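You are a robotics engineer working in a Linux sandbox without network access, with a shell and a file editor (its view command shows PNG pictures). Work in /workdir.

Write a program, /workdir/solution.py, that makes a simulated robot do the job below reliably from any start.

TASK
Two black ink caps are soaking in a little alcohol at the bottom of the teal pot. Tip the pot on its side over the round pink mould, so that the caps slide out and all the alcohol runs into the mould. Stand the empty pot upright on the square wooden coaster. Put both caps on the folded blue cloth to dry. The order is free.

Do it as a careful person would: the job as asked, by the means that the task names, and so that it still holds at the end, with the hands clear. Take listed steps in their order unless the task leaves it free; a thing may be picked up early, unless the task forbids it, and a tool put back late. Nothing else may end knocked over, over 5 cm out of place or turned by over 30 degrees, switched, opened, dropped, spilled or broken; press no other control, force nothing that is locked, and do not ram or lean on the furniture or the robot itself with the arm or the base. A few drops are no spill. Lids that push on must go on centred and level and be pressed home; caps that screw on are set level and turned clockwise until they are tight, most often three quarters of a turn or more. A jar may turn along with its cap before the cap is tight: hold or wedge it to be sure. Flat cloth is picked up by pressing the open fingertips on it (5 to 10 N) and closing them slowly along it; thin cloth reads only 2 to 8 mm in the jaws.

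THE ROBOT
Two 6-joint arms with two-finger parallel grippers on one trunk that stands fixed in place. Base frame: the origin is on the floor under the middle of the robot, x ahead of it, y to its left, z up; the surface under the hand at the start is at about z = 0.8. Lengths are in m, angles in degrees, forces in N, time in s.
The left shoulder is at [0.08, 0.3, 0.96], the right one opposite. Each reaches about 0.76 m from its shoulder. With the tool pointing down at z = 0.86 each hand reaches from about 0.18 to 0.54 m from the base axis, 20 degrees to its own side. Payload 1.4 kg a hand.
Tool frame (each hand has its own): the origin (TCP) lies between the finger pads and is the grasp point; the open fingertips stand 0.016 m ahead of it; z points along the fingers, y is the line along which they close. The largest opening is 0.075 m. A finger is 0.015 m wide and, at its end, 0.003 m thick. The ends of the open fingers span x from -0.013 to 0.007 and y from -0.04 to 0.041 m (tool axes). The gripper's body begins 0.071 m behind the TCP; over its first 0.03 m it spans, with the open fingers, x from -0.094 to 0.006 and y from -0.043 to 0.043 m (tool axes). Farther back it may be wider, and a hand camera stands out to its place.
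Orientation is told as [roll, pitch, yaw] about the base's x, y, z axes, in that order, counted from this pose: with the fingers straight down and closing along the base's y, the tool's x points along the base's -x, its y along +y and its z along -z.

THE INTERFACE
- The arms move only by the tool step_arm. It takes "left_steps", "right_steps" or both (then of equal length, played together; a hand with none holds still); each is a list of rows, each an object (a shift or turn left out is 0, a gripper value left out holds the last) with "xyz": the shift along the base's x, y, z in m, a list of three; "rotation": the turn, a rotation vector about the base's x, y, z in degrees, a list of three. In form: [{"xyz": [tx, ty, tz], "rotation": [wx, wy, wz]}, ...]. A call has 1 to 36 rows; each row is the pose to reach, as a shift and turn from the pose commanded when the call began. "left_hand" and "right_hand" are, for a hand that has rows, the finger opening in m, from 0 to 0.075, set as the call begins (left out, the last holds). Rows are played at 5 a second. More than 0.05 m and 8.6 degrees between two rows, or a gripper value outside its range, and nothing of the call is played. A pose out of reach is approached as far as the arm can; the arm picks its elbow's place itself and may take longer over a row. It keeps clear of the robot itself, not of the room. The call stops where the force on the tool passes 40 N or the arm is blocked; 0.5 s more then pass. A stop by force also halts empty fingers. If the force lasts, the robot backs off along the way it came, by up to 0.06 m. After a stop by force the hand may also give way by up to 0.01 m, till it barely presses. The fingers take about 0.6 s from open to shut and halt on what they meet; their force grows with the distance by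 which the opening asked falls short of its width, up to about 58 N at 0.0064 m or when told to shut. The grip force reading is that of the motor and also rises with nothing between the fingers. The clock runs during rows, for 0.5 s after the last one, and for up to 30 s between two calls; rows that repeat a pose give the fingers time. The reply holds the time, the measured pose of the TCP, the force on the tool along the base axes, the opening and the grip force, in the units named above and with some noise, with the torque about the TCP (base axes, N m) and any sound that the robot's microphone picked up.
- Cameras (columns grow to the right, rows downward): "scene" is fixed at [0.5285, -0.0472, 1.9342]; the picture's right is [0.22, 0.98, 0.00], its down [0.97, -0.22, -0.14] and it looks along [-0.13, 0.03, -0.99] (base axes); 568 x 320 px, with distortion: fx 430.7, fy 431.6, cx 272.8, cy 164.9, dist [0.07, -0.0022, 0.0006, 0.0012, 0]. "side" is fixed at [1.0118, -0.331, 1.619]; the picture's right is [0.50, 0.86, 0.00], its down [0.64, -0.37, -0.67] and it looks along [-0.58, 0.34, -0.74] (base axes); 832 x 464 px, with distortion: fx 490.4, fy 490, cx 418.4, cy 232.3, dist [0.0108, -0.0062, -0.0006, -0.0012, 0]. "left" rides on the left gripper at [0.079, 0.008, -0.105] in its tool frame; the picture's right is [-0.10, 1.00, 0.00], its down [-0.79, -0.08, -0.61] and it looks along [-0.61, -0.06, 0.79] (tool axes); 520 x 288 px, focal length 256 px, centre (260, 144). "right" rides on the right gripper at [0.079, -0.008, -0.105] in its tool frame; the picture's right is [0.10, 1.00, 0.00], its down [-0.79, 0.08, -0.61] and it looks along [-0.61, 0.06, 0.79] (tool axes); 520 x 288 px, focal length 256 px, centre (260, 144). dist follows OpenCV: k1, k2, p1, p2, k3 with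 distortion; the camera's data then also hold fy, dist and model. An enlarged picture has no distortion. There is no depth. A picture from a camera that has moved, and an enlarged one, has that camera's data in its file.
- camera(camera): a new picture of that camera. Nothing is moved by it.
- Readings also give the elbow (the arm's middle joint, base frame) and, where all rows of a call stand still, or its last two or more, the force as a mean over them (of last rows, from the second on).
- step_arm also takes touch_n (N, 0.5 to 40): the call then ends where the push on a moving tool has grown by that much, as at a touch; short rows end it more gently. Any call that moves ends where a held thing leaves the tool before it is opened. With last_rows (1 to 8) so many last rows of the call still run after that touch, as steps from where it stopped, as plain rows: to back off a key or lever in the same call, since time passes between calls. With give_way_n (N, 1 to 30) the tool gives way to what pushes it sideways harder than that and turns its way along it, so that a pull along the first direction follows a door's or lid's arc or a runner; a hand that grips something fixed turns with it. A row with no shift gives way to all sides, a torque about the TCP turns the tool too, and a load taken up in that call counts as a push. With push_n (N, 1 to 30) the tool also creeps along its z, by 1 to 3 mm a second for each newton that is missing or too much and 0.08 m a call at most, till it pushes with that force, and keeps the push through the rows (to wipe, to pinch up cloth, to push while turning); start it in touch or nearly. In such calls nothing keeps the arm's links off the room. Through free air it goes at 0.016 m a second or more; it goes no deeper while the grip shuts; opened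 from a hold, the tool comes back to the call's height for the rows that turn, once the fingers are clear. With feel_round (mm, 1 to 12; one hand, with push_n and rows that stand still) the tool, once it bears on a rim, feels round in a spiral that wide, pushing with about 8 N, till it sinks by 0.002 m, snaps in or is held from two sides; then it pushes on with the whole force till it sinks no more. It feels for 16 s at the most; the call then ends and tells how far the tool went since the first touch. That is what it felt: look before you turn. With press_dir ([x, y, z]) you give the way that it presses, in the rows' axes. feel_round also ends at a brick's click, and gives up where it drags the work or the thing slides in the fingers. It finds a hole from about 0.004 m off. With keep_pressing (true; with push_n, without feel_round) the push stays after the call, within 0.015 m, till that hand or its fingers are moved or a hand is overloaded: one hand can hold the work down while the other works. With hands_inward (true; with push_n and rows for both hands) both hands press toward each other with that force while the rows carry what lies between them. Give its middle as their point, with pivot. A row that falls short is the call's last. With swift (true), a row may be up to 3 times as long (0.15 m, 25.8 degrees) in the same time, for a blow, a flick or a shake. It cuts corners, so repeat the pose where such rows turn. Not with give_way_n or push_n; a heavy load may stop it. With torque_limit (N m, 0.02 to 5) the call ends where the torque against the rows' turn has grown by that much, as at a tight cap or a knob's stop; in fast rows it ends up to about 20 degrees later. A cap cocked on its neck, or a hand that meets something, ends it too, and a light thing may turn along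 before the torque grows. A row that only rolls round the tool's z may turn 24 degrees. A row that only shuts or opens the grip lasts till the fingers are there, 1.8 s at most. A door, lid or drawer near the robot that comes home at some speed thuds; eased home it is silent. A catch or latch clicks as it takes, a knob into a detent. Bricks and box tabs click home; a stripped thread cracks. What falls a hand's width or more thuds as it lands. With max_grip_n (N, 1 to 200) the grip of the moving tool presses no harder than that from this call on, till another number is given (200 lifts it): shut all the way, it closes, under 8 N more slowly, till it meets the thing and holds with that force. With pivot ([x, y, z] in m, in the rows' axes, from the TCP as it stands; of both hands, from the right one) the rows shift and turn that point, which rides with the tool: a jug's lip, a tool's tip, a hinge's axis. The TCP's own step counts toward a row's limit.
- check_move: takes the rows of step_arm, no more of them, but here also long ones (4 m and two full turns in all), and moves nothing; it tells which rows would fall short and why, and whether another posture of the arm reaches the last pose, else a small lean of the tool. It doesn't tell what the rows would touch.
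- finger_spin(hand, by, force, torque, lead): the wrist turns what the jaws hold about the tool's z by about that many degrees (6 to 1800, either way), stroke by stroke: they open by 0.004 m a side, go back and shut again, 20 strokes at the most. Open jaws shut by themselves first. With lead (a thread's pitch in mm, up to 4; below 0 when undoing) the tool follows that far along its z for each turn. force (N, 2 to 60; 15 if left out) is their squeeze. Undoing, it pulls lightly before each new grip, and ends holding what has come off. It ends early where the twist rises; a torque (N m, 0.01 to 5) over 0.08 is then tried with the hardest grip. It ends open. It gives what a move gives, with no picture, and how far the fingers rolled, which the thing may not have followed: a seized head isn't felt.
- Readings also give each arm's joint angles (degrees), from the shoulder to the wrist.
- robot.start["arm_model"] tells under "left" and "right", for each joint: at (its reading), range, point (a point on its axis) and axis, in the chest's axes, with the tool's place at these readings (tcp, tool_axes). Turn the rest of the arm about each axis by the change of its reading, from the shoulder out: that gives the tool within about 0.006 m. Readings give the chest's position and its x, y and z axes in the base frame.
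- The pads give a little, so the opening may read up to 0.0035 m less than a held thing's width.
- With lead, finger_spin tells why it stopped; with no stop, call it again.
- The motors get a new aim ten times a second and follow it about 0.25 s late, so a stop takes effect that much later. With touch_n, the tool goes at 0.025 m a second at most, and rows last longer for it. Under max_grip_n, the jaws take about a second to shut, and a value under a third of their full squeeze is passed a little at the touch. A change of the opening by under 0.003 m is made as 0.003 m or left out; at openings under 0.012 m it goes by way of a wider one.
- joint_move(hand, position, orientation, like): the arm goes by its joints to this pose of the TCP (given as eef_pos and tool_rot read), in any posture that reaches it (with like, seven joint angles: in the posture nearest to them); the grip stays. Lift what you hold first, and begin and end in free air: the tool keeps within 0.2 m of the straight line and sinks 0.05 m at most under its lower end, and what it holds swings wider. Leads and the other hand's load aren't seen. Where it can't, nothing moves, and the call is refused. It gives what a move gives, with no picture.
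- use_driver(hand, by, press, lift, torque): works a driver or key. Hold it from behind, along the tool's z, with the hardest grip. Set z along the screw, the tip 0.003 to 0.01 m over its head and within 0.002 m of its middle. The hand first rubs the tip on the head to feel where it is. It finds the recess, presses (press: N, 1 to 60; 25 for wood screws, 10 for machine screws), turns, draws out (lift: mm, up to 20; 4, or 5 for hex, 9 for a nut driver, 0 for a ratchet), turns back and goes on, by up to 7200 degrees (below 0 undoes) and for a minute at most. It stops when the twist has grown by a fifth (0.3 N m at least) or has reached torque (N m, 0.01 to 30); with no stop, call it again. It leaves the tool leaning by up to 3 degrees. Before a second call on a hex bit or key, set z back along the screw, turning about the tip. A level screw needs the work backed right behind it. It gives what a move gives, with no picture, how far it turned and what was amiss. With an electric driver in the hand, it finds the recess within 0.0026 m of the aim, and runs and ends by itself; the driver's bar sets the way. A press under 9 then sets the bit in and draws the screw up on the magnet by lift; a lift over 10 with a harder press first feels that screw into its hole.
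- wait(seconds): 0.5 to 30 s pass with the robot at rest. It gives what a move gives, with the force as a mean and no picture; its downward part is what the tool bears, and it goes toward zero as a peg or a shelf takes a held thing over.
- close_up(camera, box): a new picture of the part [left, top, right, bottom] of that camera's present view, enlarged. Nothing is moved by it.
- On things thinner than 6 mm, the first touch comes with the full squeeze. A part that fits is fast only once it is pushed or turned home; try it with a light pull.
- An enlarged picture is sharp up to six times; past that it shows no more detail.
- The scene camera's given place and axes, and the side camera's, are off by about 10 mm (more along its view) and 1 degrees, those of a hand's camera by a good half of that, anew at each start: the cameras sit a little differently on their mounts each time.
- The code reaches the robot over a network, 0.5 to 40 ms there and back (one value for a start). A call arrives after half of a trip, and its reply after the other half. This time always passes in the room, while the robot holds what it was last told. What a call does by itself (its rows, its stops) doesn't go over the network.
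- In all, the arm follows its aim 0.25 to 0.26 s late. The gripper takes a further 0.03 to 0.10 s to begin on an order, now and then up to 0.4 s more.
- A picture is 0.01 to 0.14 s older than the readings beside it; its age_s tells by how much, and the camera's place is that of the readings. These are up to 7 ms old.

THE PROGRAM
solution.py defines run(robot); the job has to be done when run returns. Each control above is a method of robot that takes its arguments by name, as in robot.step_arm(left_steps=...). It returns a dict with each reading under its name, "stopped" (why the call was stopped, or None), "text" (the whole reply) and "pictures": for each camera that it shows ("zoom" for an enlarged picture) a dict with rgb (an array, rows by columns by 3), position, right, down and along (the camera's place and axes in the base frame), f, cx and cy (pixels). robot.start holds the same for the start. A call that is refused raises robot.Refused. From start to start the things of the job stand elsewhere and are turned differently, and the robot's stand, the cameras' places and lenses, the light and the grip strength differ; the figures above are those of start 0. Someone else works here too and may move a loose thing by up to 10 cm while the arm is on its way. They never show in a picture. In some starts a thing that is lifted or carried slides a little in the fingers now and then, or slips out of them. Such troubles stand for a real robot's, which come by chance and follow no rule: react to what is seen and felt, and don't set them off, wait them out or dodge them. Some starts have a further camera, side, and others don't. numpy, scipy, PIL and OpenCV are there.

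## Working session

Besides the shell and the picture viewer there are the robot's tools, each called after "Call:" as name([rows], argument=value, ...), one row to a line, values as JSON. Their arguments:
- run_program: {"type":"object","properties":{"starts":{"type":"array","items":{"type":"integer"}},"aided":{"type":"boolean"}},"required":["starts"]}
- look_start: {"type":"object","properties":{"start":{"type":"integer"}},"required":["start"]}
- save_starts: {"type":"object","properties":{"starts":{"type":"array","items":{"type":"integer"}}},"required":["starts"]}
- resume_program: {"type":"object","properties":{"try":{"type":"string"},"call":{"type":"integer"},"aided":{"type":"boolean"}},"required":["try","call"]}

Start 0 reads:
time_s: 0.0
left_eef_pos: [0.398, 0.3029, 0.8851]
left_tool_rot: [0.4, -0.2, -0.1]
left_wrist_force: [-0.4, -0.3, 0.6]
left_moment: [0.01, 0.01, -0.01]
left_gripper_width: 0.0751
left_gripper_force: 0.1
left_joint angles: [-0.2, 26.8, 0.0, 93.2, 59.9, 90.4, -0.3]
left_elbow: [0.1989, 0.301, 1.1961]
right_eef_pos: [0.3972, -0.2996, 0.8844]
right_tool_rot: [-0.4, 0.0, 0.5]
right_wrist_force: [-0.3, -0.1, -0.4]
right_moment: [0.01, -0.01, -0.01]
right_gripper_width: 0.0751
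right_gripper_force: 0.1
right_joint angles: [0.3, 26.8, 0.0, 93.3, 59.9, 90.4, -0.2]
right_elbow: [0.199, -0.2989, 1.196]
chest position: [0.0, -0.0001, 0.9597]
chest axes: [[1.0, 0.0, 0.0], [0.0, 1.0, 0.0], [0.0, 0.0, 1.0]]
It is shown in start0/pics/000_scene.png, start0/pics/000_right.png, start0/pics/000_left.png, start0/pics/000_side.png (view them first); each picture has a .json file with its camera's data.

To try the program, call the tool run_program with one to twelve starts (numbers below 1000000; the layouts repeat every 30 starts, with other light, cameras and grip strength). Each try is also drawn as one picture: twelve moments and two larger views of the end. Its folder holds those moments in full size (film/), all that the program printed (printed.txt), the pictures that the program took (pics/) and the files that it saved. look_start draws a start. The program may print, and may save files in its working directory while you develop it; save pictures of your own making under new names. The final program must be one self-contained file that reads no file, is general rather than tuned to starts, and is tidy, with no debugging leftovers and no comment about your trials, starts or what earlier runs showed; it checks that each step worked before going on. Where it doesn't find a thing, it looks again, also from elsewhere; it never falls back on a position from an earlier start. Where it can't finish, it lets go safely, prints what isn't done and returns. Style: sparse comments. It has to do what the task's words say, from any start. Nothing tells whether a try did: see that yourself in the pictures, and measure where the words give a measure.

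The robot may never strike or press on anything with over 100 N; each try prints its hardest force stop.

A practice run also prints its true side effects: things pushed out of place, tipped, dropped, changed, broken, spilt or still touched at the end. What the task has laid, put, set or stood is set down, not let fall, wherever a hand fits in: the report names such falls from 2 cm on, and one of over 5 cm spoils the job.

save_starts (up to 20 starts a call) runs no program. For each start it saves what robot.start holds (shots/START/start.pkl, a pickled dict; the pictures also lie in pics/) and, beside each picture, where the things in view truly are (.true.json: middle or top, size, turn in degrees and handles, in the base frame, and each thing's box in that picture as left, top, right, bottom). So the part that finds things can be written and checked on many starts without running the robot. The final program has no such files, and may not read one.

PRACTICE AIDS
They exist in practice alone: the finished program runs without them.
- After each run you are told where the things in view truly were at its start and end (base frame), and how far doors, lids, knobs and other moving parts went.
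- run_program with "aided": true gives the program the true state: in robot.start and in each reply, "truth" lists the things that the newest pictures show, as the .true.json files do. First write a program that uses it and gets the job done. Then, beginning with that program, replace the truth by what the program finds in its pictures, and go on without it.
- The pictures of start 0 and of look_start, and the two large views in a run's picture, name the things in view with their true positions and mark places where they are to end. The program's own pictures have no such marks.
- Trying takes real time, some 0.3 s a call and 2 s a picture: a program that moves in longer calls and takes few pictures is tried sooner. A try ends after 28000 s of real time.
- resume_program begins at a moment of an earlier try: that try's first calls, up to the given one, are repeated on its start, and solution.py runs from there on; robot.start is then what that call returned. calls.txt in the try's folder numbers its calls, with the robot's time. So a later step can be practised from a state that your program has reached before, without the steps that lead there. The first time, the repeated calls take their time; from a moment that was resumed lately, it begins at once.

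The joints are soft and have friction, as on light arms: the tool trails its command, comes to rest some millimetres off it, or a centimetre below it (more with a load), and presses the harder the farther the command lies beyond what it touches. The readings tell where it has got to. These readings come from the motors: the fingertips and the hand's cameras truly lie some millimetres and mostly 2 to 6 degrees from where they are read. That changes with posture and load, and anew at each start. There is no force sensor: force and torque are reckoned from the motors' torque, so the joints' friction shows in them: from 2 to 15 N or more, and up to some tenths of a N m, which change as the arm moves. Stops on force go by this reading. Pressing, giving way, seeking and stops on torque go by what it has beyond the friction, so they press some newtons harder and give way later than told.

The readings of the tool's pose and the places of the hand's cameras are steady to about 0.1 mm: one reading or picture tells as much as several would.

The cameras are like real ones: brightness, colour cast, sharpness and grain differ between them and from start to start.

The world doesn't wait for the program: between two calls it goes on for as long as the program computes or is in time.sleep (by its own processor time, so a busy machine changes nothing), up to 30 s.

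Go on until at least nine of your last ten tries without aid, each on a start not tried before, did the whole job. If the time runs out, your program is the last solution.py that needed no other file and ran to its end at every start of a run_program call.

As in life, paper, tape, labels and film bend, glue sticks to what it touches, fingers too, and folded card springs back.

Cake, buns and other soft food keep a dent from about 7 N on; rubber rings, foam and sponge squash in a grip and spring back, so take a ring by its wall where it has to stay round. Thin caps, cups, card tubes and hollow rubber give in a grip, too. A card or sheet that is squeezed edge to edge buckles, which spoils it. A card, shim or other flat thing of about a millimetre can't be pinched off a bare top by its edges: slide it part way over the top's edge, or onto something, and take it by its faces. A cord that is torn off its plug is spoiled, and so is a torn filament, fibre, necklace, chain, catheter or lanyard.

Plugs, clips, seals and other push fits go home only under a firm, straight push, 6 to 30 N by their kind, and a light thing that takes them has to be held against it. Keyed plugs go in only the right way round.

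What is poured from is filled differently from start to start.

```bash
cd /workdir; ls -laR . | head -50; cat start0/pics/*.json; nproc; python3 -c "import sys; print(sys.version)"; pip list 2>/dev/null
```

```text
.:
total 16
drwxr-xr-x  4 agent agent 4096 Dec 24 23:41 .
drwxr-xr-x 22 root  root  4096 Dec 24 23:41 ..
drwxr-xr-x  2 agent agent 4096 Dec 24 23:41 pics
drwxr-xr-x  3 agent agent 4096 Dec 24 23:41 start0

./pics:
total 8
drwxr-xr-x 2 agent agent 4096 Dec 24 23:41 .
drwxr-xr-x 4 agent agent 4096 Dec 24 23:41 ..

./start0:
total 12
drwxr-xr-x 3 agent agent 4096 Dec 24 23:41 .
drwxr-xr-x 4 agent agent 4096 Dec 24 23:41 ..
drwxr-xr-x 2 agent agent 4096 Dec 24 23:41 pics

./start0/pics:
total 1236
drwxr-xr-x 2 agent agent   4096 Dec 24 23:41 .
drwxr-xr-x 3 agent agent   4096 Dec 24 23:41 ..
-rw-r--r-- 1 agent agent    195 Jan  1  1970 000_left.json
-rw-r--r-- 1 agent agent 197943 Jan  1  1970 000_left.png
-rw-r--r-- 1 agent agent    199 Jan  1  1970 000_right.json
-rw-r--r-- 1 agent agent 200906 Jan  1  1970 000_right.png
-rw-r--r-- 1 agent agent    272 Jan  1  1970 000_scene.json
-rw-r--r-- 1 agent agent 239188 Jan  1  1970 000_scene.png
-rw-r--r-- 1 agent agent    273 Jan  1  1970 000_side.json
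-rw-r--r-- 1 agent agent 591517 Jan  1  1970 000_side.png
{"position": [0.3177, 0.31, 0.9882], "right": [0.0986, 0.9951, 0.0085], "down": [0.785, -0.083, 0.6139], "along": [0.6116, -0.0538, -0.7894], "f": 256.1, "cx": 260.0, "cy": 144.0, "age_s": 0.045}{"position": [0.3178, -0.3077, 0.9896], "right": [-0.1062, 0.9943, -0.0067], "down": [0.7865, 0.088, 0.6113], "along": [0.6084, 0.0596, -0.7914], "f": 256.1, "cx": 260.0, "cy": 144.0, "age_s": 0.017}{"position": [0.5285, -0.0472, 1.9342], "right": [0.2209, 0.9753, 0.0], "down": [0.966, -0.2188, -0.1374], "along": [-0.134, 0.0303, -0.9905], "f": 430.7, "cx": 272.8, "cy": 164.9, "fy": 431.6, "dist": [0.07, -0.0022, 0.0006, 0.0012, 0], "model": "radial", "age_s": 0.032}{"position": [1.0118, -0.331, 1.619], "right": [0.5037, 0.8639, 0.0], "down": [0.6389, -0.3726, -0.673], "along": [-0.5814, 0.339, -0.7396], "f": 490.4, "cx": 418.4, "cy": 232.3, "fy": 490.0, "dist": [0.0108, -0.0062, -0.0006, -0.0012, 0], "model": "radial", "age_s": 0.08}2
3.13.15 (main, Aug  5 2026, 12:25:43) [GCC 15.3.0]
```

View /workdir/start0/pics/000_scene.png

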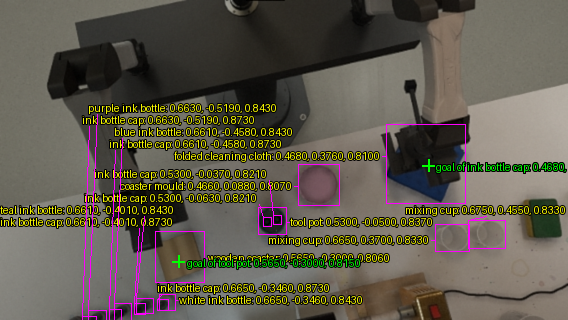

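View /workdir/start0/pics/000_side.png

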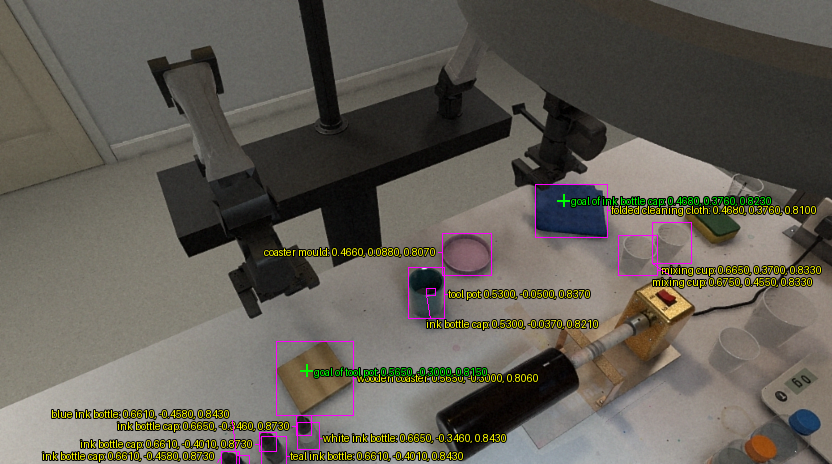

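View /workdir/start0/pics/000_left.png

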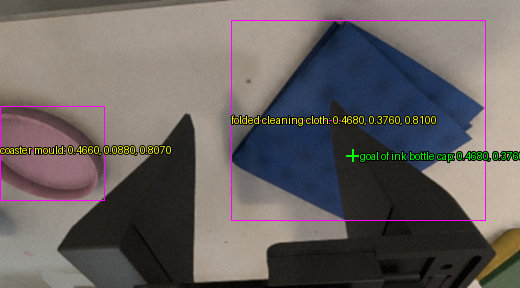

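View /workdir/start0/pics/000_right.png

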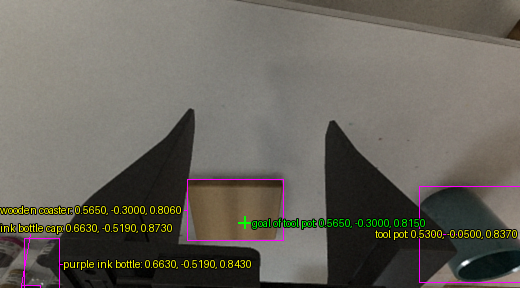

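Call:
save_starts(starts=[0,1,2,3,4,5,6,7,8,9,10,11,12,13,14,15,16,17,18,19])

```text
shots/0: start.pkl, pics/000_scene.true.json, pics/000_right.true.json, pics/000_left.true.json, pics/000_side.true.json
shots/1: start.pkl, pics/000_scene.true.json, pics/000_right.true.json, pics/000_left.true.json, pics/000_side.true.json
shots/2: start.pkl, pics/000_scene.true.json, pics/000_right.true.json, pics/000_left.true.json, pics/000_side.true.json
shots/3: start.pkl, pics/000_scene.true.json, pics/000_right.true.json, pics/000_left.true.json, pics/000_side.true.json
shots/4: start.pkl, pics/000_scene.true.json, pics/000_right.true.json, pics/000_left.true.json, pics/000_side.true.json
shots/5: start.pkl, pics/000_scene.true.json, pics/000_right.true.json, pics/000_left.true.json, pics/000_side.true.json
shots/6: start.pkl, pics/000_scene.true.json, pics/000_right.true.json, pics/000_left.true.json, pics/000_side.true.json
shots/7: start.pkl, pics/000_scene.true.json, pics/000_right.true.json, pics/000_left.true.json, pics/000_side.true.json
shots/8: start.pkl, pics/000_scene.true.json, pics/000_right.true.json, pics/000_left.true.json, pics/000_side.true.json
shots/9: start.pkl, pics/000_scene.true.json, pics/000_right.true.json, pics/000_left.true.json, pics/000_side.true.json
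shots/10: start.pkl, pics/000_scene.true.json, pics/000_right.true.json, pics/000_left.true.json, pics/000_side.true.json
shots/11: start.pkl, pics/000_scene.true.json, pics/000_right.true.json, pics/000_left.true.json, pics/000_side.true.json
shots/12: start.pkl, pics/000_scene.true.json, pics/000_right.true.json, pics/000_left.true.json, pics/000_side.true.json
shots/13: start.pkl, pics/000_scene.true.json, pics/000_right.true.json, pics/000_left.true.json, pics/000_side.true.json
shots/14: start.pkl, pics/000_scene.true.json, pics/000_right.true.json, pics/000_left.true.json, pics/000_side.true.json
shots/15: start.pkl, pics/000_scene.true.json, pics/000_right.true.json, pics/000_left.true.json, pics/000_side.true.json
shots/16: start.pkl, pics/000_scene.true.json, pics/000_right.true.json, pics/000_left.true.json, pics/000_side.true.json
shots/17: start.pkl, pics/000_scene.true.json, pics/000_right.true.json, pics/000_left.true.json, pics/000_side.true.json
shots/18: start.pkl, pics/000_scene.true.json, pics/000_right.true.json, pics/000_left.true.json, pics/000_side.true.json
shots/19: start.pkl, pics/000_scene.true.json, pics/000_right.true.json, pics/000_left.true.json, pics/000_side.true.json
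```

```bash
cd /workdir; ls -R shots/0 shots/1; cat shots/0/pics/000_scene.true.json; echo; cat shots/0/pics/000_side.true.json; echo; python3 -c "
import pickle, numpy as np
s=pickle.load(open('shots/0/start.pkl','rb'))
def show(d,ind=0):
    for k,v in d.items():
        if isinstance(v,dict):
            print(' '*ind+k+':'); show(v,ind+2)
        elif isinstance(v,np.ndarray) and v.size>20: print(' '*ind+k, v.shape, v.dtype)
        else: print(' '*ind+k, repr(v))
show(s)
"; python3 -c "
import numpy, scipy, cv2, PIL; print(numpy.__version__, scipy.__version__, cv2.__version__, PIL.__version__)"
```

```text
shots/0:
pics
start.pkl

shots/0/pics:
000_left.json
000_left.png
000_left.true.json
000_right.json
000_right.png
000_right.true.json
000_scene.json
000_scene.png
000_scene.true.json
000_side.json
000_side.png
000_side.true.json

shots/1:
pics
start.pkl

shots/1/pics:
000_left.json
000_left.png
000_left.true.json
000_right.json
000_right.png
000_right.true.json
000_scene.json
000_scene.png
000_scene.true.json
000_side.json
000_side.png
000_side.true.json
{"time_s": 0.0, "things": [{"name": "tool pot", "centre": [0.53, -0.05, 0.837], "size": [0.068, 0.068, 0.075], "yaw": -90.0, "tilt": 0, "foot_top_z": [0.8, 0.875], "box": [258, 207, 286, 234]}, {"name": "coaster mould", "centre": [0.466, 0.088, 0.807], "size": [0.106, 0.105, 0.014], "yaw": -92.0, "tilt": 0, "foot_top_z": [0.8, 0.814], "box": [298, 164, 339, 205]}, {"name": "wooden coaster", "centre": [0.565, -0.3, 0.806], "size": [0.1, 0.1, 0.012], "yaw": 6.0, "tilt": 0, "foot_top_z": [0.8, 0.812], "box": [155, 231, 204, 282]}, {"name": "ink bottle cap", "centre": [0.53, -0.063, 0.821], "size": [0.022, 0.021, 0.034], "yaw": -90.0, "tilt": 0, "foot_top_z": [0.804, 0.838], "box": [263, 217, 271, 226]}, {"name": "folded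 cleaning cloth", "centre": [0.468, 0.376, 0.81], "size": [0.161, 0.168, 0.02], "yaw": -128.0, "tilt": 0, "foot_top_z": [0.799, 0.821], "box": [386, 124, 465, 203]}, {"name": "ink bottle cap", "centre": [0.53, -0.037, 0.821], "size": [0.022, 0.021, 0.034], "yaw": -90.0, "tilt": 0, "foot_top_z": [0.804, 0.838], "box": [273, 215, 281, 224]}, {"name": "ink bottle cap", "centre": [0.665, -0.346, 0.873], "size": [0.022, 0.021, 0.034], "yaw": -86.0, "tilt": 0, "foot_top_z": [0.856, 0.89], "box": [157, 299, 168, 310]}, {"name": "white ink bottle", "centre": [0.665, -0.346, 0.843], "size": [0.029, 0.029, 0.086], "yaw": -86.0, "tilt": 0, "foot_top_z": [0.8, 0.886], "box": [159, 294, 175, 310]}, {"name": "mixing cup", "centre": [0.665, 0.37, 0.833], "size": [0.062, 0.06, 0.066], "yaw": -94.0, "tilt": 0, "foot_top_z": [0.8, 0.866], "box": [435, 224, 469, 251]}, {"name": "ink bottle cap", "centre": [0.661, -0.401, 0.873], "size": [0.022, 0.021, 0.034], "yaw": -71.0, "tilt": 0, "foot_top_z": [0.856, 0.89], "box": [134, 303, 145, 314]}, {"name": "teal ink bottle", "centre": [0.661, -0.401, 0.843], "size": [0.029, 0.029, 0.086], "yaw": -71.0, "tilt": 0, "foot_top_z": [0.8, 0.886], "box": [136, 298, 153, 313]}, {"name": "ink bottle cap", "centre": [0.661, -0.458, 0.873], "size": [0.022, 0.021, 0.034], "yaw": -70.0, "tilt": 0, "foot_top_z": [0.856, 0.89], "box": [109, 309, 121, 320]}, {"name": "blue ink bottle", "centre": [0.661, -0.458, 0.843], "size": [0.029, 0.029, 0.086], "yaw": -70.0, "tilt": 0, "foot_top_z": [0.8, 0.886], "box": [114, 303, 131, 320]}, {"name": "mixing cup", "centre": [0.675, 0.455, 0.833], "size": [0.062, 0.06, 0.066], "yaw": -108.0, "tilt": 0, "foot_top_z": [0.8, 0.866], "box": [468, 220, 505, 248]}, {"name": "ink bottle cap", "centre": [0.663, -0.519, 0.873], "size":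 [0.022, 0.021, 0.034], "yaw": -89.0, "tilt": 0, "foot_top_z": [0.856, 0.89], "box": [82, 316, 96, 329]}, {"name": "purple ink bottle", "centre": [0.663, -0.519, 0.843], "size": [0.029, 0.029, 0.086], "yaw": -89.0, "tilt": 0, "foot_top_z": [0.8, 0.886], "box": [88, 310, 106, 327]}]}
{"time_s": 0.0, "things": [{"name": "tool pot", "centre": [0.53, -0.05, 0.837], "size": [0.068, 0.068, 0.075], "yaw": -90.0, "tilt": 0, "foot_top_z": [0.8, 0.875], "box": [408, 267, 444, 318]}, {"name": "coaster mould", "centre": [0.466, 0.088, 0.807], "size": [0.106, 0.105, 0.014], "yaw": -92.0, "tilt": 0, "foot_top_z": [0.8, 0.814], "box": [442, 233, 491, 275]}, {"name": "wooden coaster", "centre": [0.565, -0.3, 0.806], "size": [0.1, 0.1, 0.012], "yaw": 6.0, "tilt": 0, "foot_top_z": [0.8, 0.812], "box": [276, 341, 353, 415]}, {"name": "ink bottle cap", "centre": [0.53, -0.063, 0.821], "size": [0.022, 0.021, 0.034], "yaw": -90.0, "tilt": 0, "foot_top_z": [0.804, 0.838]}, {"name": "folded cleaning cloth", "centre": [0.468, 0.376, 0.81], "size": [0.161, 0.168, 0.02], "yaw": -128.0, "tilt": 0, "foot_top_z": [0.799, 0.821], "box": [535, 184, 607, 237]}, {"name": "ink bottle cap", "centre": [0.53, -0.037, 0.821], "size": [0.022, 0.021, 0.034], "yaw": -90.0, "tilt": 0, "foot_top_z": [0.804, 0.838], "box": [426, 288, 435, 295]}, {"name": "ink bottle cap", "centre": [0.665, -0.346, 0.873], "size": [0.022, 0.021, 0.034], "yaw": -86.0, "tilt": 0, "foot_top_z": [0.856, 0.89], "box": [296, 415, 311, 435]}, {"name": "white ink bottle", "centre": [0.665, -0.346, 0.843], "size": [0.029, 0.029, 0.086], "yaw": -86.0, "tilt": 0, "foot_top_z": [0.8, 0.886], "box": [297, 422, 319, 449]}, {"name": "mixing cup", "centre": [0.665, 0.37, 0.833], "size": [0.062, 0.06, 0.066], "yaw": -94.0, "tilt": 0, "foot_top_z": [0.8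, 0.866], "box": [618, 235, 657, 275]}, {"name": "ink bottle cap", "centre": [0.661, -0.401, 0.873], "size": [0.022, 0.021, 0.034], "yaw": -71.0, "tilt": 0, "foot_top_z": [0.856, 0.89], "box": [259, 432, 276, 451]}, {"name": "teal ink bottle", "centre": [0.661, -0.401, 0.843], "size": [0.029, 0.029, 0.086], "yaw": -71.0, "tilt": 0, "foot_top_z": [0.8, 0.886], "box": [261, 436, 286, 465]}, {"name": "ink bottle cap", "centre": [0.661, -0.458, 0.873], "size": [0.022, 0.021, 0.034], "yaw": -70.0, "tilt": 0, "foot_top_z": [0.856, 0.89], "box": [221, 451, 239, 466]}, {"name": "blue ink bottle", "centre": [0.661, -0.458, 0.843], "size": [0.029, 0.029, 0.086], "yaw": -70.0, "tilt": 0, "foot_top_z": [0.8, 0.886], "box": [236, 455, 249, 466]}, {"name": "mixing cup", "centre": [0.675, 0.455, 0.833], "size": [0.062, 0.06, 0.066], "yaw": -108.0, "tilt": 0, "foot_top_z": [0.8, 0.866], "box": [652, 222, 691, 263]}, {"name": "ink bottle cap", "centre": [0.663, -0.519, 0.873], "size": [0.022, 0.021, 0.034], "yaw": -89.0, "tilt": 0, "foot_top_z": [0.856, 0.89]}, {"name": "purple ink bottle", "centre": [0.663, -0.519, 0.843], "size": [0.029, 0.029, 0.086], "yaw": -89.0, "tilt": 0, "foot_top_z": [0.8, 0.886]}]}
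stopped None
text 'time_s: 0.0\nleft_eef_pos: [0.398, 0.3029, 0.8851]\nleft_tool_rot: [0.4, -0.2, -0.1]\nleft_wrist_force: [-0.4, -0.3, 0.6]\nleft_moment: [0.01, 0.01, -0.01]\nleft_gripper_width: 0.0751\nleft_gripper_force: 0.1\nleft_joint angles: [-0.2, 26.8, 0.0, 93.2, 59.9, 90.4, -0.3]\nleft_elbow: [0.1989, 0.301, 1.1961]\nright_eef_pos: [0.3972, -0.2996, 0.8844]\nright_tool_rot: [-0.4, 0.0, 0.5]\nright_wrist_force: [-0.3, -0.1, -0.4]\nright_moment: [0.01, -0.01, -0.01]\nright_gripper_width: 0.0751\nright_gripper_force: 0.1\nright_joint angles: [0.3, 26.8, 0.0, 93.3, 59.9, 90.4, -0.2]\nright_elbow: [0.199, -0.2989, 1.196]\nchest position: [0.0, -0.0001, 0.9597]\nchest axes: [[1.0, 0.0, 0.0], [0.0, 1.0, 0.0], [0.0, 0.0, 1.0]]'
time_s 0.0
left_eef_pos [0.398, 0.3029, 0.8851]
left_tool_rot [0.4, -0.2, -0.1]
left_wrist_force [-0.4, -0.3, 0.6]
left_moment [0.01, 0.01, -0.01]
left_gripper_width 0.0751
left_gripper_force 0.1
left_joint angles [-0.2, 26.8, 0.0, 93.2, 59.9, 90.4, -0.3]
left_elbow [0.1989, 0.301, 1.1961]
right_eef_pos [0.3972, -0.2996, 0.8844]
right_tool_rot [-0.4, 0.0, 0.5]
right_wrist_force [-0.3, -0.1, -0.4]
right_moment [0.01, -0.01, -0.01]
right_gripper_width 0.0751
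right_gripper_force 0.1
right_joint angles [0.3, 26.8, 0.0, 93.3, 59.9, 90.4, -0.2]
right_elbow [0.199, -0.2989, 1.196]
chest position [0.0, -0.0001, 0.9597]
chest axes [[1.0, 0.0, 0.0], [0.0, 1.0, 0.0], [0.0, 0.0, 1.0]]
pictures:
  scene:
    position array([ 0.5285, -0.0472,  1.9342])
    right array([0.2209, 0.9753, 0.    ])
    down array([ 0.966 , -0.2188, -0.1374])
    along array([-0.134 ,  0.0303, -0.9905])
    f 430.7
    cx 272.8
    cy 164.9
    fy 431.6
    dist array([ 0.07  , -0.0022,  0.0006,  0.0012,  0.    ])
    model 'radial'
    age_s 0.032
    rgb (320, 568, 3) uint8
  right:
    position array([ 0.3178, -0.3077,  0.9896])
    right array([-0.1062,  0.9943, -0.0067])
    down array([0.7865, 0.088 , 0.6113])
    along array([ 0.6084,  0.0596, -0.7914])
    f 256.1
    cx 260.0
    cy 144.0
    age_s 0.017
    rgb (288, 520, 3) uint8
  left:
    position array([0.3177, 0.31  , 0.9882])
    right array([0.0986, 0.9951, 0.0085])
    down array([ 0.785 , -0.083 ,  0.6139])
    along array([ 0.6116, -0.0538, -0.7894])
    f 256.1
    cx 260.0
    cy 144.0
    age_s 0.045
    rgb (288, 520, 3) uint8
  side:
    position array([ 1.0118, -0.331 ,  1.619 ])
    right array([0.5037, 0.8639, 0.    ])
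    down array([ 0.6389, -0.3726, -0.673 ])
    along array([-0.5814,  0.339 , -0.7396])
    f 490.4
    cx 418.4
    cy 232.3
    fy 490.0
    dist array([ 0.0108, -0.0062, -0.0006, -0.0012,  0.    ])
    model 'radial'
    age_s 0.08
    rgb (464, 832, 3) uint8
arm_model:
  left:
    at [-0.25, 26.75, 0.0, 93.19, 59.86, 90.41, -0.31]
    range [[-148.0, 173.0], [-88.0, 118.0], [0.0, 0.0], [2.0, 175.0], [-88.0, 88.0], [2.0, 178.0], [-118.0, 118.0]]
    point [[0.06, 0.3, -0.0409], [0.08, 0.3001, 0.0], [0.08, 0.3001, 0.0], [0.1988, 0.3006, 0.2357], [0.4411, 0.3016, 0.1654], [0.4808, 0.3018, 0.0916], [0.4415, 0.3019, 0.0561]]
    axis [[0.0, 0.0, -1.0], [-0.0043, 1.0, 0.0], [0.0, 0.0, 0.0], [-0.0043, 1.0, 0.0], [-0.0043, 1.0, 0.0], [1.0, 0.0043, 0.0035], [-0.0035, -0.0071, 1.0]]
    slides [False, False, False, False, False, False, False]
    tcp [0.3979, 0.3029, -0.075]
    tool_axes [[-1.0, 0.0011, -0.0035], [0.0011, 1.0, 0.0071], [0.0035, 0.0071, -1.0]]
  right:
    at [0.31, 26.81, 0.0, 93.29, 59.92, 90.45, -0.2]
    range [[-148.0, 173.0], [-88.0, 118.0], [0.0, 0.0], [2.0, 175.0], [-88.0, 88.0], [2.0, 178.0], [-118.0, 118.0]]
    point [[0.06, -0.3, -0.0409], [0.08, -0.2999, 0.0], [0.08, -0.2999, 0.0], [0.1991, -0.2992, 0.2356], [0.4411, -0.2979, 0.1647], [0.4806, -0.2977, 0.0907], [0.4411, -0.2982, 0.0554]]
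    axis [[0.0, 0.0, 1.0], [-0.0054, 1.0, 0.0], [0.0, 0.0, 0.0], [-0.0054, 1.0, 0.0], [-0.0054, 1.0, 0.0], [-1.0, -0.0054, 0.0003], [-0.0002, -0.0078, -1.0]]
    slides [False, False, False, False, False, False, False]
    tcp [0.3971, -0.2997, -0.0756]
    tool_axes [[-1.0, -0.0089, 0.0003], [-0.0089, 0.9999, -0.0078], [-0.0002, -0.0078, -1.0]]
2.3.5 1.16.1 4.12.0 12.3.0
```

Call:
save_starts(starts=[20,21,22,23,24,25,26,27,28,29,30,31,32,33,34,35,36,37,38,39])

```text
shots/20: start.pkl, pics/000_scene.true.json, pics/000_right.true.json, pics/000_left.true.json, pics/000_side.true.json
shots/21: start.pkl, pics/000_scene.true.json, pics/000_right.true.json, pics/000_left.true.json, pics/000_side.true.json
shots/22: start.pkl, pics/000_scene.true.json, pics/000_right.true.json, pics/000_left.true.json, pics/000_side.true.json
shots/23: start.pkl, pics/000_scene.true.json, pics/000_right.true.json, pics/000_left.true.json, pics/000_side.true.json
shots/24: start.pkl, pics/000_scene.true.json, pics/000_right.true.json, pics/000_left.true.json, pics/000_side.true.json
shots/25: start.pkl, pics/000_scene.true.json, pics/000_right.true.json, pics/000_left.true.json, pics/000_side.true.json
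shots/26: start.pkl, pics/000_scene.true.json, pics/000_right.true.json, pics/000_left.true.json, pics/000_side.true.json
shots/27: start.pkl, pics/000_scene.true.json, pics/000_right.true.json, pics/000_left.true.json, pics/000_side.true.json
shots/28: start.pkl, pics/000_scene.true.json, pics/000_right.true.json, pics/000_left.true.json, pics/000_side.true.json
shots/29: start.pkl, pics/000_scene.true.json, pics/000_right.true.json, pics/000_left.true.json, pics/000_side.true.json
shots/30: start.pkl, pics/000_scene.true.json, pics/000_right.true.json, pics/000_left.true.json, pics/000_side.true.json
shots/31: start.pkl, pics/000_scene.true.json, pics/000_right.true.json, pics/000_left.true.json, pics/000_side.true.json
shots/32: start.pkl, pics/000_scene.true.json, pics/000_right.true.json, pics/000_left.true.json, pics/000_side.true.json
shots/33: start.pkl, pics/000_scene.true.json, pics/000_right.true.json, pics/000_left.true.json, pics/000_side.true.json
shots/34: start.pkl, pics/000_scene.true.json, pics/000_right.true.json, pics/000_left.true.json, pics/000_side.true.json
shots/35: start.pkl, pics/000_scene.true.json, pics/000_right.true.json, pics/000_left.true.json, pics/000_side.true.json
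shots/36: start.pkl, pics/000_scene.true.json, pics/000_right.true.json, pics/000_left.true.json, pics/000_side.true.json
shots/37: start.pkl, pics/000_scene.true.json, pics/000_right.true.json, pics/000_left.true.json, pics/000_side.true.json
shots/38: start.pkl, pics/000_scene.true.json, pics/000_right.true.json, pics/000_left.true.json, pics/000_side.true.json
shots/39: start.pkl, pics/000_scene.true.json, pics/000_right.true.json, pics/000_left.true.json, pics/000_side.true.json
```

```bash
cd /workdir; cat > tab.py <<'E'
import json,glob,pickle,os
for s in range(40):
    T={}
    st=pickle.load(open(f'shots/{s}/start.pkl','rb'))
    for f in glob.glob(f'shots/{s}/pics/*.true.json'):
        for t in json.load(open(f))['things']:
            T[(t['name'],tuple(t['centre']))]=t
    def g(n): return [t for k,t in T.items() if k[0]==n]
    o=f'{s:2d} '
    for n in ['tool pot','coaster mould','wooden coaster','folded cleaning cloth']:
        for t in g(n): o+=f"| {n[:4]} {t['centre']} {t['size'][0]:.3f},{t['size'][2]:.3f} y{t['yaw']:.0f} "
    print(o, 'side' in st['pictures'], st['pictures']['scene']['position'], st['pictures']['scene']['rgb'].shape, st['chest position'], st['left_eef_pos'])
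E
python3 tab.py
python3 - <<'E'
from PIL import Image
for k in range(3):
    W=Image.new('RGB',(568*3,320*4))
    for i in range(12):
        s=k*12+i
        im=Image.open(f'/workdir/shots/{s}/pics/000_scene.png').convert('RGB')
        W.paste(im.resize((568,320)),((i%3)*568,(i//3)*320))
    W.save(f'/workdir/pics/m{k}.png')
E
```

```text
 0 | tool [0.53, -0.05, 0.837] 0.068,0.075 y-90 | coas [0.466, 0.088, 0.807] 0.106,0.014 y-92 | wood [0.565, -0.3, 0.806] 0.100,0.012 y6 | fold [0.468, 0.376, 0.81] 0.161,0.020 y-128  True [ 0.5285 -0.0472  1.9342] (320, 568, 3) [0.0, -0.0001, 0.9597] [0.398, 0.3029, 0.8851]
 1 | tool [0.43, -0.05, 0.837] 0.068,0.075 y-90 | coas [0.411, 0.06, 0.807] 0.106,0.014 y-178 | wood [0.444, -0.211, 0.806] 0.100,0.012 y172 | fold [0.38, 0.387, 0.81] 0.161,0.020 y-47  True [0.9274 0.3048 1.627 ] (320, 568, 3) [0.0001, -0.0001, 0.96] [0.3971, 0.3008, 0.8871]
 2 | tool [0.48, -0.05, 0.837] 0.068,0.075 y-90 | coas [0.403, 0.089, 0.807] 0.106,0.014 y-5 | wood [0.483, -0.204, 0.806] 0.100,0.012 y-1 | fold [0.407, 0.316, 0.81] 0.161,0.020 y-1  True [0.755  0.4673 1.63  ] (320, 568, 3) [0.0, 0.0, 0.9602] [0.3973, 0.2992, 0.8851]
 3 | tool [0.53, -0.1, 0.837] 0.068,0.075 y-90 | coas [0.46, 0.006, 0.807] 0.106,0.014 y-3 | wood [0.475, -0.245, 0.806] 0.100,0.012 y103 | fold [0.477, 0.246, 0.81] 0.161,0.020 y14  True [ 0.7829 -0.3285  1.6661] (320, 568, 3) [-0.0001, 0.0002, 0.9601] [0.3977, 0.3015, 0.8852]
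 4 | tool [0.43, -0.05, 0.837] 0.068,0.075 y-90 | coas [0.385, 0.065, 0.807] 0.106,0.014 y-16 | wood [0.382, -0.251, 0.806] 0.100,0.012 y-168 | fold [0.354, 0.322, 0.81] 0.161,0.020 y-49  True [0.6978 0.4208 1.705 ] (320, 568, 3) [-0.0001, 0.0, 0.9601] [0.3968, 0.2982, 0.8855]
 5 | tool [0.48, -0.1, 0.837] 0.068,0.075 y-90 | coas [0.48, 0.012, 0.807] 0.106,0.014 y105 | wood [0.415, -0.238, 0.806] 0.100,0.012 y-13 | fold [0.381, 0.33, 0.81] 0.161,0.020 y95  True [0.2229 0.0065 1.8574] (320, 568, 3) [0.0001, 0.0001, 0.9599] [0.3935, 0.3013, 0.888]
 6 | tool [0.48, -0.1, 0.837] 0.068,0.075 y-90 | coas [0.463, 0.071, 0.807] 0.106,0.014 y-155 | wood [0.432, -0.258, 0.806] 0.100,0.012 y20 | fold [0.409, 0.272, 0.81] 0.161,0.020 y179  True [0.8836 0.0327 1.6829] (320, 568, 3) [0.0001, -0.0, 0.96] [0.3964, 0.3034, 0.885]
 7 | tool [0.53, -0.05, 0.837] 0.068,0.075 y-90 | coas [0.517, 0.076, 0.807] 0.106,0.014 y117 | wood [0.53, -0.189, 0.806] 0.100,0.012 y72 | fold [0.459, 0.399, 0.81] 0.161,0.020 y-13  True [0.9735 0.4515 1.6168] (320, 568, 3) [-0.0001, 0.0001, 0.9601] [0.3975, 0.2999, 0.8852]
 8 | tool [0.53, -0.05, 0.837] 0.068,0.075 y-90 | coas [0.439, 0.124, 0.807] 0.106,0.014 y11 | wood [0.515, -0.288, 0.806] 0.100,0.012 y54 | fold [0.48, 0.376, 0.81] 0.161,0.020 y113  True [ 0.8994 -0.4995  1.5569] (320, 568, 3) [-0.0001, -0.0, 0.9601] [0.3971, 0.3028, 0.8851]
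 9 | tool [0.53, -0.1, 0.837] 0.068,0.075 y-90 | coas [0.453, 0.027, 0.807] 0.106,0.014 y163 | wood [0.456, -0.22, 0.806] 0.100,0.012 y153 | fold [0.45, 0.259, 0.81] 0.161,0.020 y103  True [ 0.8656 -0.3954  1.5347] (320, 568, 3) [-0.0002, 0.0001, 0.96] [0.3996, 0.301, 0.8855]
10 | tool [0.43, -0.1, 0.837] 0.068,0.075 y-90 | coas [0.414, 0.043, 0.807] 0.106,0.014 y-176 | wood [0.436, -0.278, 0.806] 0.100,0.012 y-41 | fold [0.406, 0.297, 0.81] 0.161,0.020 y-159  True [ 0.0391 -0.061   1.8447] (320, 568, 3) [0.0003, -0.0001, 0.9599] [0.3974, 0.301, 0.8852]
11 | tool [0.48, -0.05, 0.837] 0.068,0.075 y-90 | coas [0.41, 0.111, 0.807] 0.106,0.014 y32 | wood [0.417, -0.174, 0.806] 0.100,0.012 y-110 | fold [0.426, 0.317, 0.81] 0.161,0.020 y-168  True [0.8587 0.0493 1.6767] (320, 568, 3) [-0.0002, 0.0, 0.9599] [0.3959, 0.2999, 0.8871]
12 | tool [0.53, -0.05, 0.837] 0.068,0.075 y-90 | coas [0.556, 0.093, 0.807] 0.106,0.014 y-8 | wood [0.52, -0.182, 0.806] 0.100,0.012 y-86 | fold [0.477, 0.307, 0.81] 0.161,0.020 y162  True [ 0.8398 -0.4793  1.5245] (320, 568, 3) [-0.0001, -0.0, 0.9599] [0.398, 0.303, 0.8854]
13 | tool [0.53, -0.1, 0.837] 0.068,0.075 y-90 | coas [0.526, 0.003, 0.807] 0.106,0.014 y90 | wood [0.505, -0.306, 0.806] 0.100,0.012 y-37 | fold [0.444, 0.228, 0.81] 0.161,0.020 y-113  True [0.6389 0.218  1.8099] (320, 568, 3) [0.0, -0.0, 0.96] [0.3966, 0.2977, 0.8847]
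14 | tool [0.48, -0.05, 0.837] 0.068,0.075 y-90 | coas [0.46, 0.089, 0.807] 0.106,0.014 y-178 | wood [0.48, -0.283, 0.806] 0.100,0.012 y81 | fold [0.433, 0.317, 0.81] 0.161,0.020 y-67  True [0.8861 0.4494 1.6133] (320, 568, 3) [0.0, 0.0002, 0.96] [0.3957, 0.2999, 0.8859]
15 | tool [0.53, -0.05, 0.837] 0.068,0.075 y-90 | coas [0.433, 0.079, 0.807] 0.106,0.014 y86 | wood [0.495, -0.264, 0.806] 0.100,0.012 y165 | fold [0.429, 0.283, 0.81] 0.161,0.020 y-90  True [ 0.7052 -0.4628  1.6525] (320, 568, 3) [0.0001, -0.0, 0.96] [0.3979, 0.3024, 0.8855]
16 | tool [0.43, 0.0, 0.837] 0.068,0.075 y-90 | coas [0.42, 0.144, 0.807] 0.106,0.014 y-104 | wood [0.386, -0.186, 0.806] 0.100,0.012 y-163 | fold [0.355, 0.366, 0.81] 0.161,0.020 y-13  True [ 0.7418 -0.4738  1.5131] (320, 568, 3) [0.0001, 0.0001, 0.96] [0.3971, 0.3008, 0.8857]
17 | tool [0.43, -0.1, 0.837] 0.068,0.075 y-90 | coas [0.465, 0.012, 0.807] 0.106,0.014 y14 | wood [0.374, -0.249, 0.806] 0.100,0.012 y-78 | fold [0.345, 0.249, 0.81] 0.161,0.020 y-170  True [ 0.8762 -0.0225  1.6343] (320, 568, 3) [0.0001, -0.0, 0.9602] [0.3939, 0.3029, 0.89]
18 | tool [0.53, -0.05, 0.837] 0.068,0.075 y-90 | coas [0.498, 0.069, 0.807] 0.106,0.014 y153 | wood [0.486, -0.153, 0.806] 0.100,0.012 y-174 | fold [0.441, 0.356, 0.81] 0.161,0.020 y-23  True [ 0.9914 -0.168   1.5914] (320, 568, 3) [-0.0001, 0.0, 0.96] [0.3977, 0.3007, 0.8854]
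19 | tool [0.48, 0.0, 0.837] 0.068,0.075 y-90 | coas [0.489, 0.12, 0.807] 0.106,0.014 y25 | wood [0.457, -0.126, 0.806] 0.100,0.012 y-54 | fold [0.424, 0.326, 0.81] 0.161,0.020 y149  True [ 0.3103 -0.0428  1.8522] (320, 568, 3) [0.0, 0.0002, 0.9599] [0.397, 0.3029, 0.8853]
20 | tool [0.48, -0.05, 0.837] 0.068,0.075 y-90 | coas [0.513, 0.081, 0.807] 0.106,0.014 y3 | wood [0.476, -0.178, 0.806] 0.100,0.012 y-132 | fold [0.413, 0.332, 0.81] 0.161,0.020 y137  True [ 0.5858 -0.4584  1.6648] (320, 568, 3) [-0.0001, 0.0001, 0.9603] [0.3971, 0.3006, 0.8857]
21 | tool [0.48, -0.05, 0.837] 0.068,0.075 y-90 | coas [0.397, 0.059, 0.807] 0.106,0.014 y-78 | wood [0.498, -0.166, 0.806] 0.100,0.012 y-35 | fold [0.429, 0.319, 0.81] 0.161,0.020 y-84  True [0.8035 0.4599 1.6034] (320, 568, 3) [-0.0003, 0.0, 0.9602] [0.3974, 0.2981, 0.8855]
22 | tool [0.48, -0.05, 0.837] 0.068,0.075 y-90 | coas [0.411, 0.068, 0.807] 0.106,0.014 y112 | wood [0.412, -0.222, 0.806] 0.100,0.012 y29 | fold [0.414, 0.399, 0.81] 0.161,0.020 y-15  True [0.941  0.3601 1.6215] (320, 568, 3) [-0.0, -0.0001, 0.9601] [0.3975, 0.301, 0.8848]
23 | tool [0.53, -0.1, 0.837] 0.068,0.075 y-90 | coas [0.425, 0.021, 0.807] 0.106,0.014 y-168 | wood [0.501, -0.282, 0.806] 0.100,0.012 y-137 | fold [0.48, 0.259, 0.81] 0.161,0.020 y81  True [ 0.8134 -0.2895  1.7181] (320, 568, 3) [-0.0, -0.0002, 0.96] [0.3981, 0.301, 0.8861]
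24 | tool [0.48, -0.1, 0.837] 0.068,0.075 y-90 | coas [0.481, 0.014, 0.807] 0.106,0.014 y96 | wood [0.409, -0.234, 0.806] 0.100,0.012 y93 | fold [0.435, 0.227, 0.81] 0.161,0.020 y125  True [ 0.8777 -0.1646  1.6012] (320, 568, 3) [0.0001, -0.0001, 0.9599] [0.3984, 0.3007, 0.8852]
25 | tool [0.43, -0.05, 0.837] 0.068,0.075 y-90 | coas [0.372, 0.083, 0.807] 0.106,0.014 y81 | wood [0.407, -0.166, 0.806] 0.100,0.012 y-74 | fold [0.342, 0.338, 0.81] 0.161,0.020 y90  True [ 0.5527 -0.375   1.6844] (320, 568, 3) [0.0001, 0.0002, 0.96] [0.398, 0.3027, 0.8852]
26 | tool [0.48, -0.05, 0.837] 0.068,0.075 y-90 | coas [0.395, 0.104, 0.807] 0.106,0.014 y62 | wood [0.392, -0.193, 0.806] 0.100,0.012 y-149 | fold [0.379, 0.292, 0.81] 0.161,0.020 y82  True [ 0.9026 -0.0198  1.6022] (320, 568, 3) [-0.0001, -0.0001, 0.96] [0.3995, 0.3008, 0.8853]
27 | tool [0.43, -0.05, 0.837] 0.068,0.075 y-90 | coas [0.479, 0.091, 0.807] 0.106,0.014 y-176 | wood [0.456, -0.195, 0.806] 0.100,0.012 y23 | fold [0.417, 0.284, 0.81] 0.161,0.020 y-177  True [0.5703 0.8459 1.849 ] (320, 568, 3) [0.0001, 0.0, 0.96] [0.398, 0.3034, 0.8848]
28 | tool [0.53, -0.1, 0.837] 0.068,0.075 y-90 | coas [0.522, 0.025, 0.807] 0.106,0.014 y-52 | wood [0.525, -0.274, 0.806] 0.100,0.012 y3 | fold [0.476, 0.294, 0.81] 0.161,0.020 y161  True [ 0.7682 -0.5049  1.6026] (320, 568, 3) [0.0, 0.0001, 0.9601] [0.3968, 0.3004, 0.8869]
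29 | tool [0.43, -0.05, 0.837] 0.068,0.075 y-90 | coas [0.367, 0.068, 0.807] 0.106,0.014 y2 | wood [0.408, -0.28, 0.806] 0.100,0.012 y-125 | fold [0.366, 0.352, 0.81] 0.161,0.020 y18  True [0.8871 0.7643 1.8866] (320, 568, 3) [-0.0, 0.0001, 0.9601] [0.3962, 0.3022, 0.8863]
30 | tool [0.53, -0.05, 0.837] 0.068,0.075 y-90 | coas [0.466, 0.088, 0.807] 0.106,0.014 y-92 | wood [0.565, -0.3, 0.806] 0.100,0.012 y6 | fold [0.468, 0.376, 0.81] 0.161,0.020 y-128  True [0.5193 0.3615 1.895 ] (320, 568, 3) [0.0, -0.0002, 0.9599] [0.3978, 0.3005, 0.885]
31 | tool [0.43, -0.05, 0.837] 0.068,0.075 y-90 | coas [0.411, 0.06, 0.807] 0.106,0.014 y-178 | wood [0.444, -0.211, 0.806] 0.100,0.012 y172 | fold [0.38, 0.387, 0.81] 0.161,0.020 y-47  True [0.9214 0.325  1.6272] (320, 568, 3) [0.0, -0.0, 0.9601] [0.3967, 0.2988, 0.8865]
32 | tool [0.48, -0.05, 0.837] 0.068,0.075 y-90 | coas [0.403, 0.089, 0.807] 0.106,0.014 y-5 | wood [0.483, -0.204, 0.806] 0.100,0.012 y-1 | fold [0.407, 0.316, 0.81] 0.161,0.020 y-1  True [ 0.6713 -0.3383  1.6821] (320, 568, 3) [0.0001, 0.0, 0.96] [0.3969, 0.3006, 0.8854]
33 | tool [0.53, -0.1, 0.837] 0.068,0.075 y-90 | coas [0.46, 0.006, 0.807] 0.106,0.014 y-3 | wood [0.475, -0.245, 0.806] 0.100,0.012 y103 | fold [0.477, 0.246, 0.81] 0.161,0.020 y14  True [ 0.9177 -0.0707  1.6623] (320, 568, 3) [0.0, -0.0, 0.96] [0.3976, 0.2977, 0.8853]
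34 | tool [0.43, -0.05, 0.837] 0.068,0.075 y-90 | coas [0.385, 0.065, 0.807] 0.106,0.014 y-16 | wood [0.382, -0.251, 0.806] 0.100,0.012 y-168 | fold [0.354, 0.322, 0.81] 0.161,0.020 y-49  True [0.7937 0.663  1.9597] (320, 568, 3) [0.0001, -0.0, 0.9601] [0.3962, 0.2999, 0.8855]
35 | tool [0.48, -0.1, 0.837] 0.068,0.075 y-90 | coas [0.48, 0.012, 0.807] 0.106,0.014 y105 | wood [0.415, -0.238, 0.806] 0.100,0.012 y-13 | fold [0.381, 0.33, 0.81] 0.161,0.020 y95  True [0.2301 0.7531 1.9985] (320, 568, 3) [-0.0002, 0.0002, 0.96] [0.3937, 0.3035, 0.8885]
36 | tool [0.48, -0.1, 0.837] 0.068,0.075 y-90 | coas [0.463, 0.071, 0.807] 0.106,0.014 y-155 | wood [0.432, -0.258, 0.806] 0.100,0.012 y20 | fold [0.409, 0.272, 0.81] 0.161,0.020 y179  True [-0.0402  0.6043  1.9885] (320, 568, 3) [0.0001, 0.0001, 0.96] [0.3966, 0.3015, 0.8851]
37 | tool [0.53, -0.05, 0.837] 0.068,0.075 y-90 | coas [0.517, 0.076, 0.807] 0.106,0.014 y117 | wood [0.53, -0.189, 0.806] 0.100,0.012 y72 | fold [0.459, 0.399, 0.81] 0.161,0.020 y-13  True [0.5271 0.2927 1.8687] (320, 568, 3) [0.0001, -0.0, 0.9599] [0.3974, 0.2998, 0.8852]
38 | tool [0.53, -0.05, 0.837] 0.068,0.075 y-90 | coas [0.439, 0.124, 0.807] 0.106,0.014 y11 | wood [0.515, -0.288, 0.806] 0.100,0.012 y54 | fold [0.48, 0.376, 0.81] 0.161,0.020 y113  True [0.9507 0.0835 1.7559] (320, 568, 3) [0.0001, 0.0001, 0.9599] [0.3968, 0.3029, 0.8851]
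39 | tool [0.53, -0.1, 0.837] 0.068,0.075 y-90 | coas [0.453, 0.027, 0.807] 0.106,0.014 y163 | wood [0.456, -0.22, 0.806] 0.100,0.012 y153 | fold [0.45, 0.259, 0.81] 0.161,0.020 y103  True [0.9661 0.2409 1.5609] (320, 568, 3) [0.0002, -0.0002, 0.9601] [0.3994, 0.2986, 0.8852]
```

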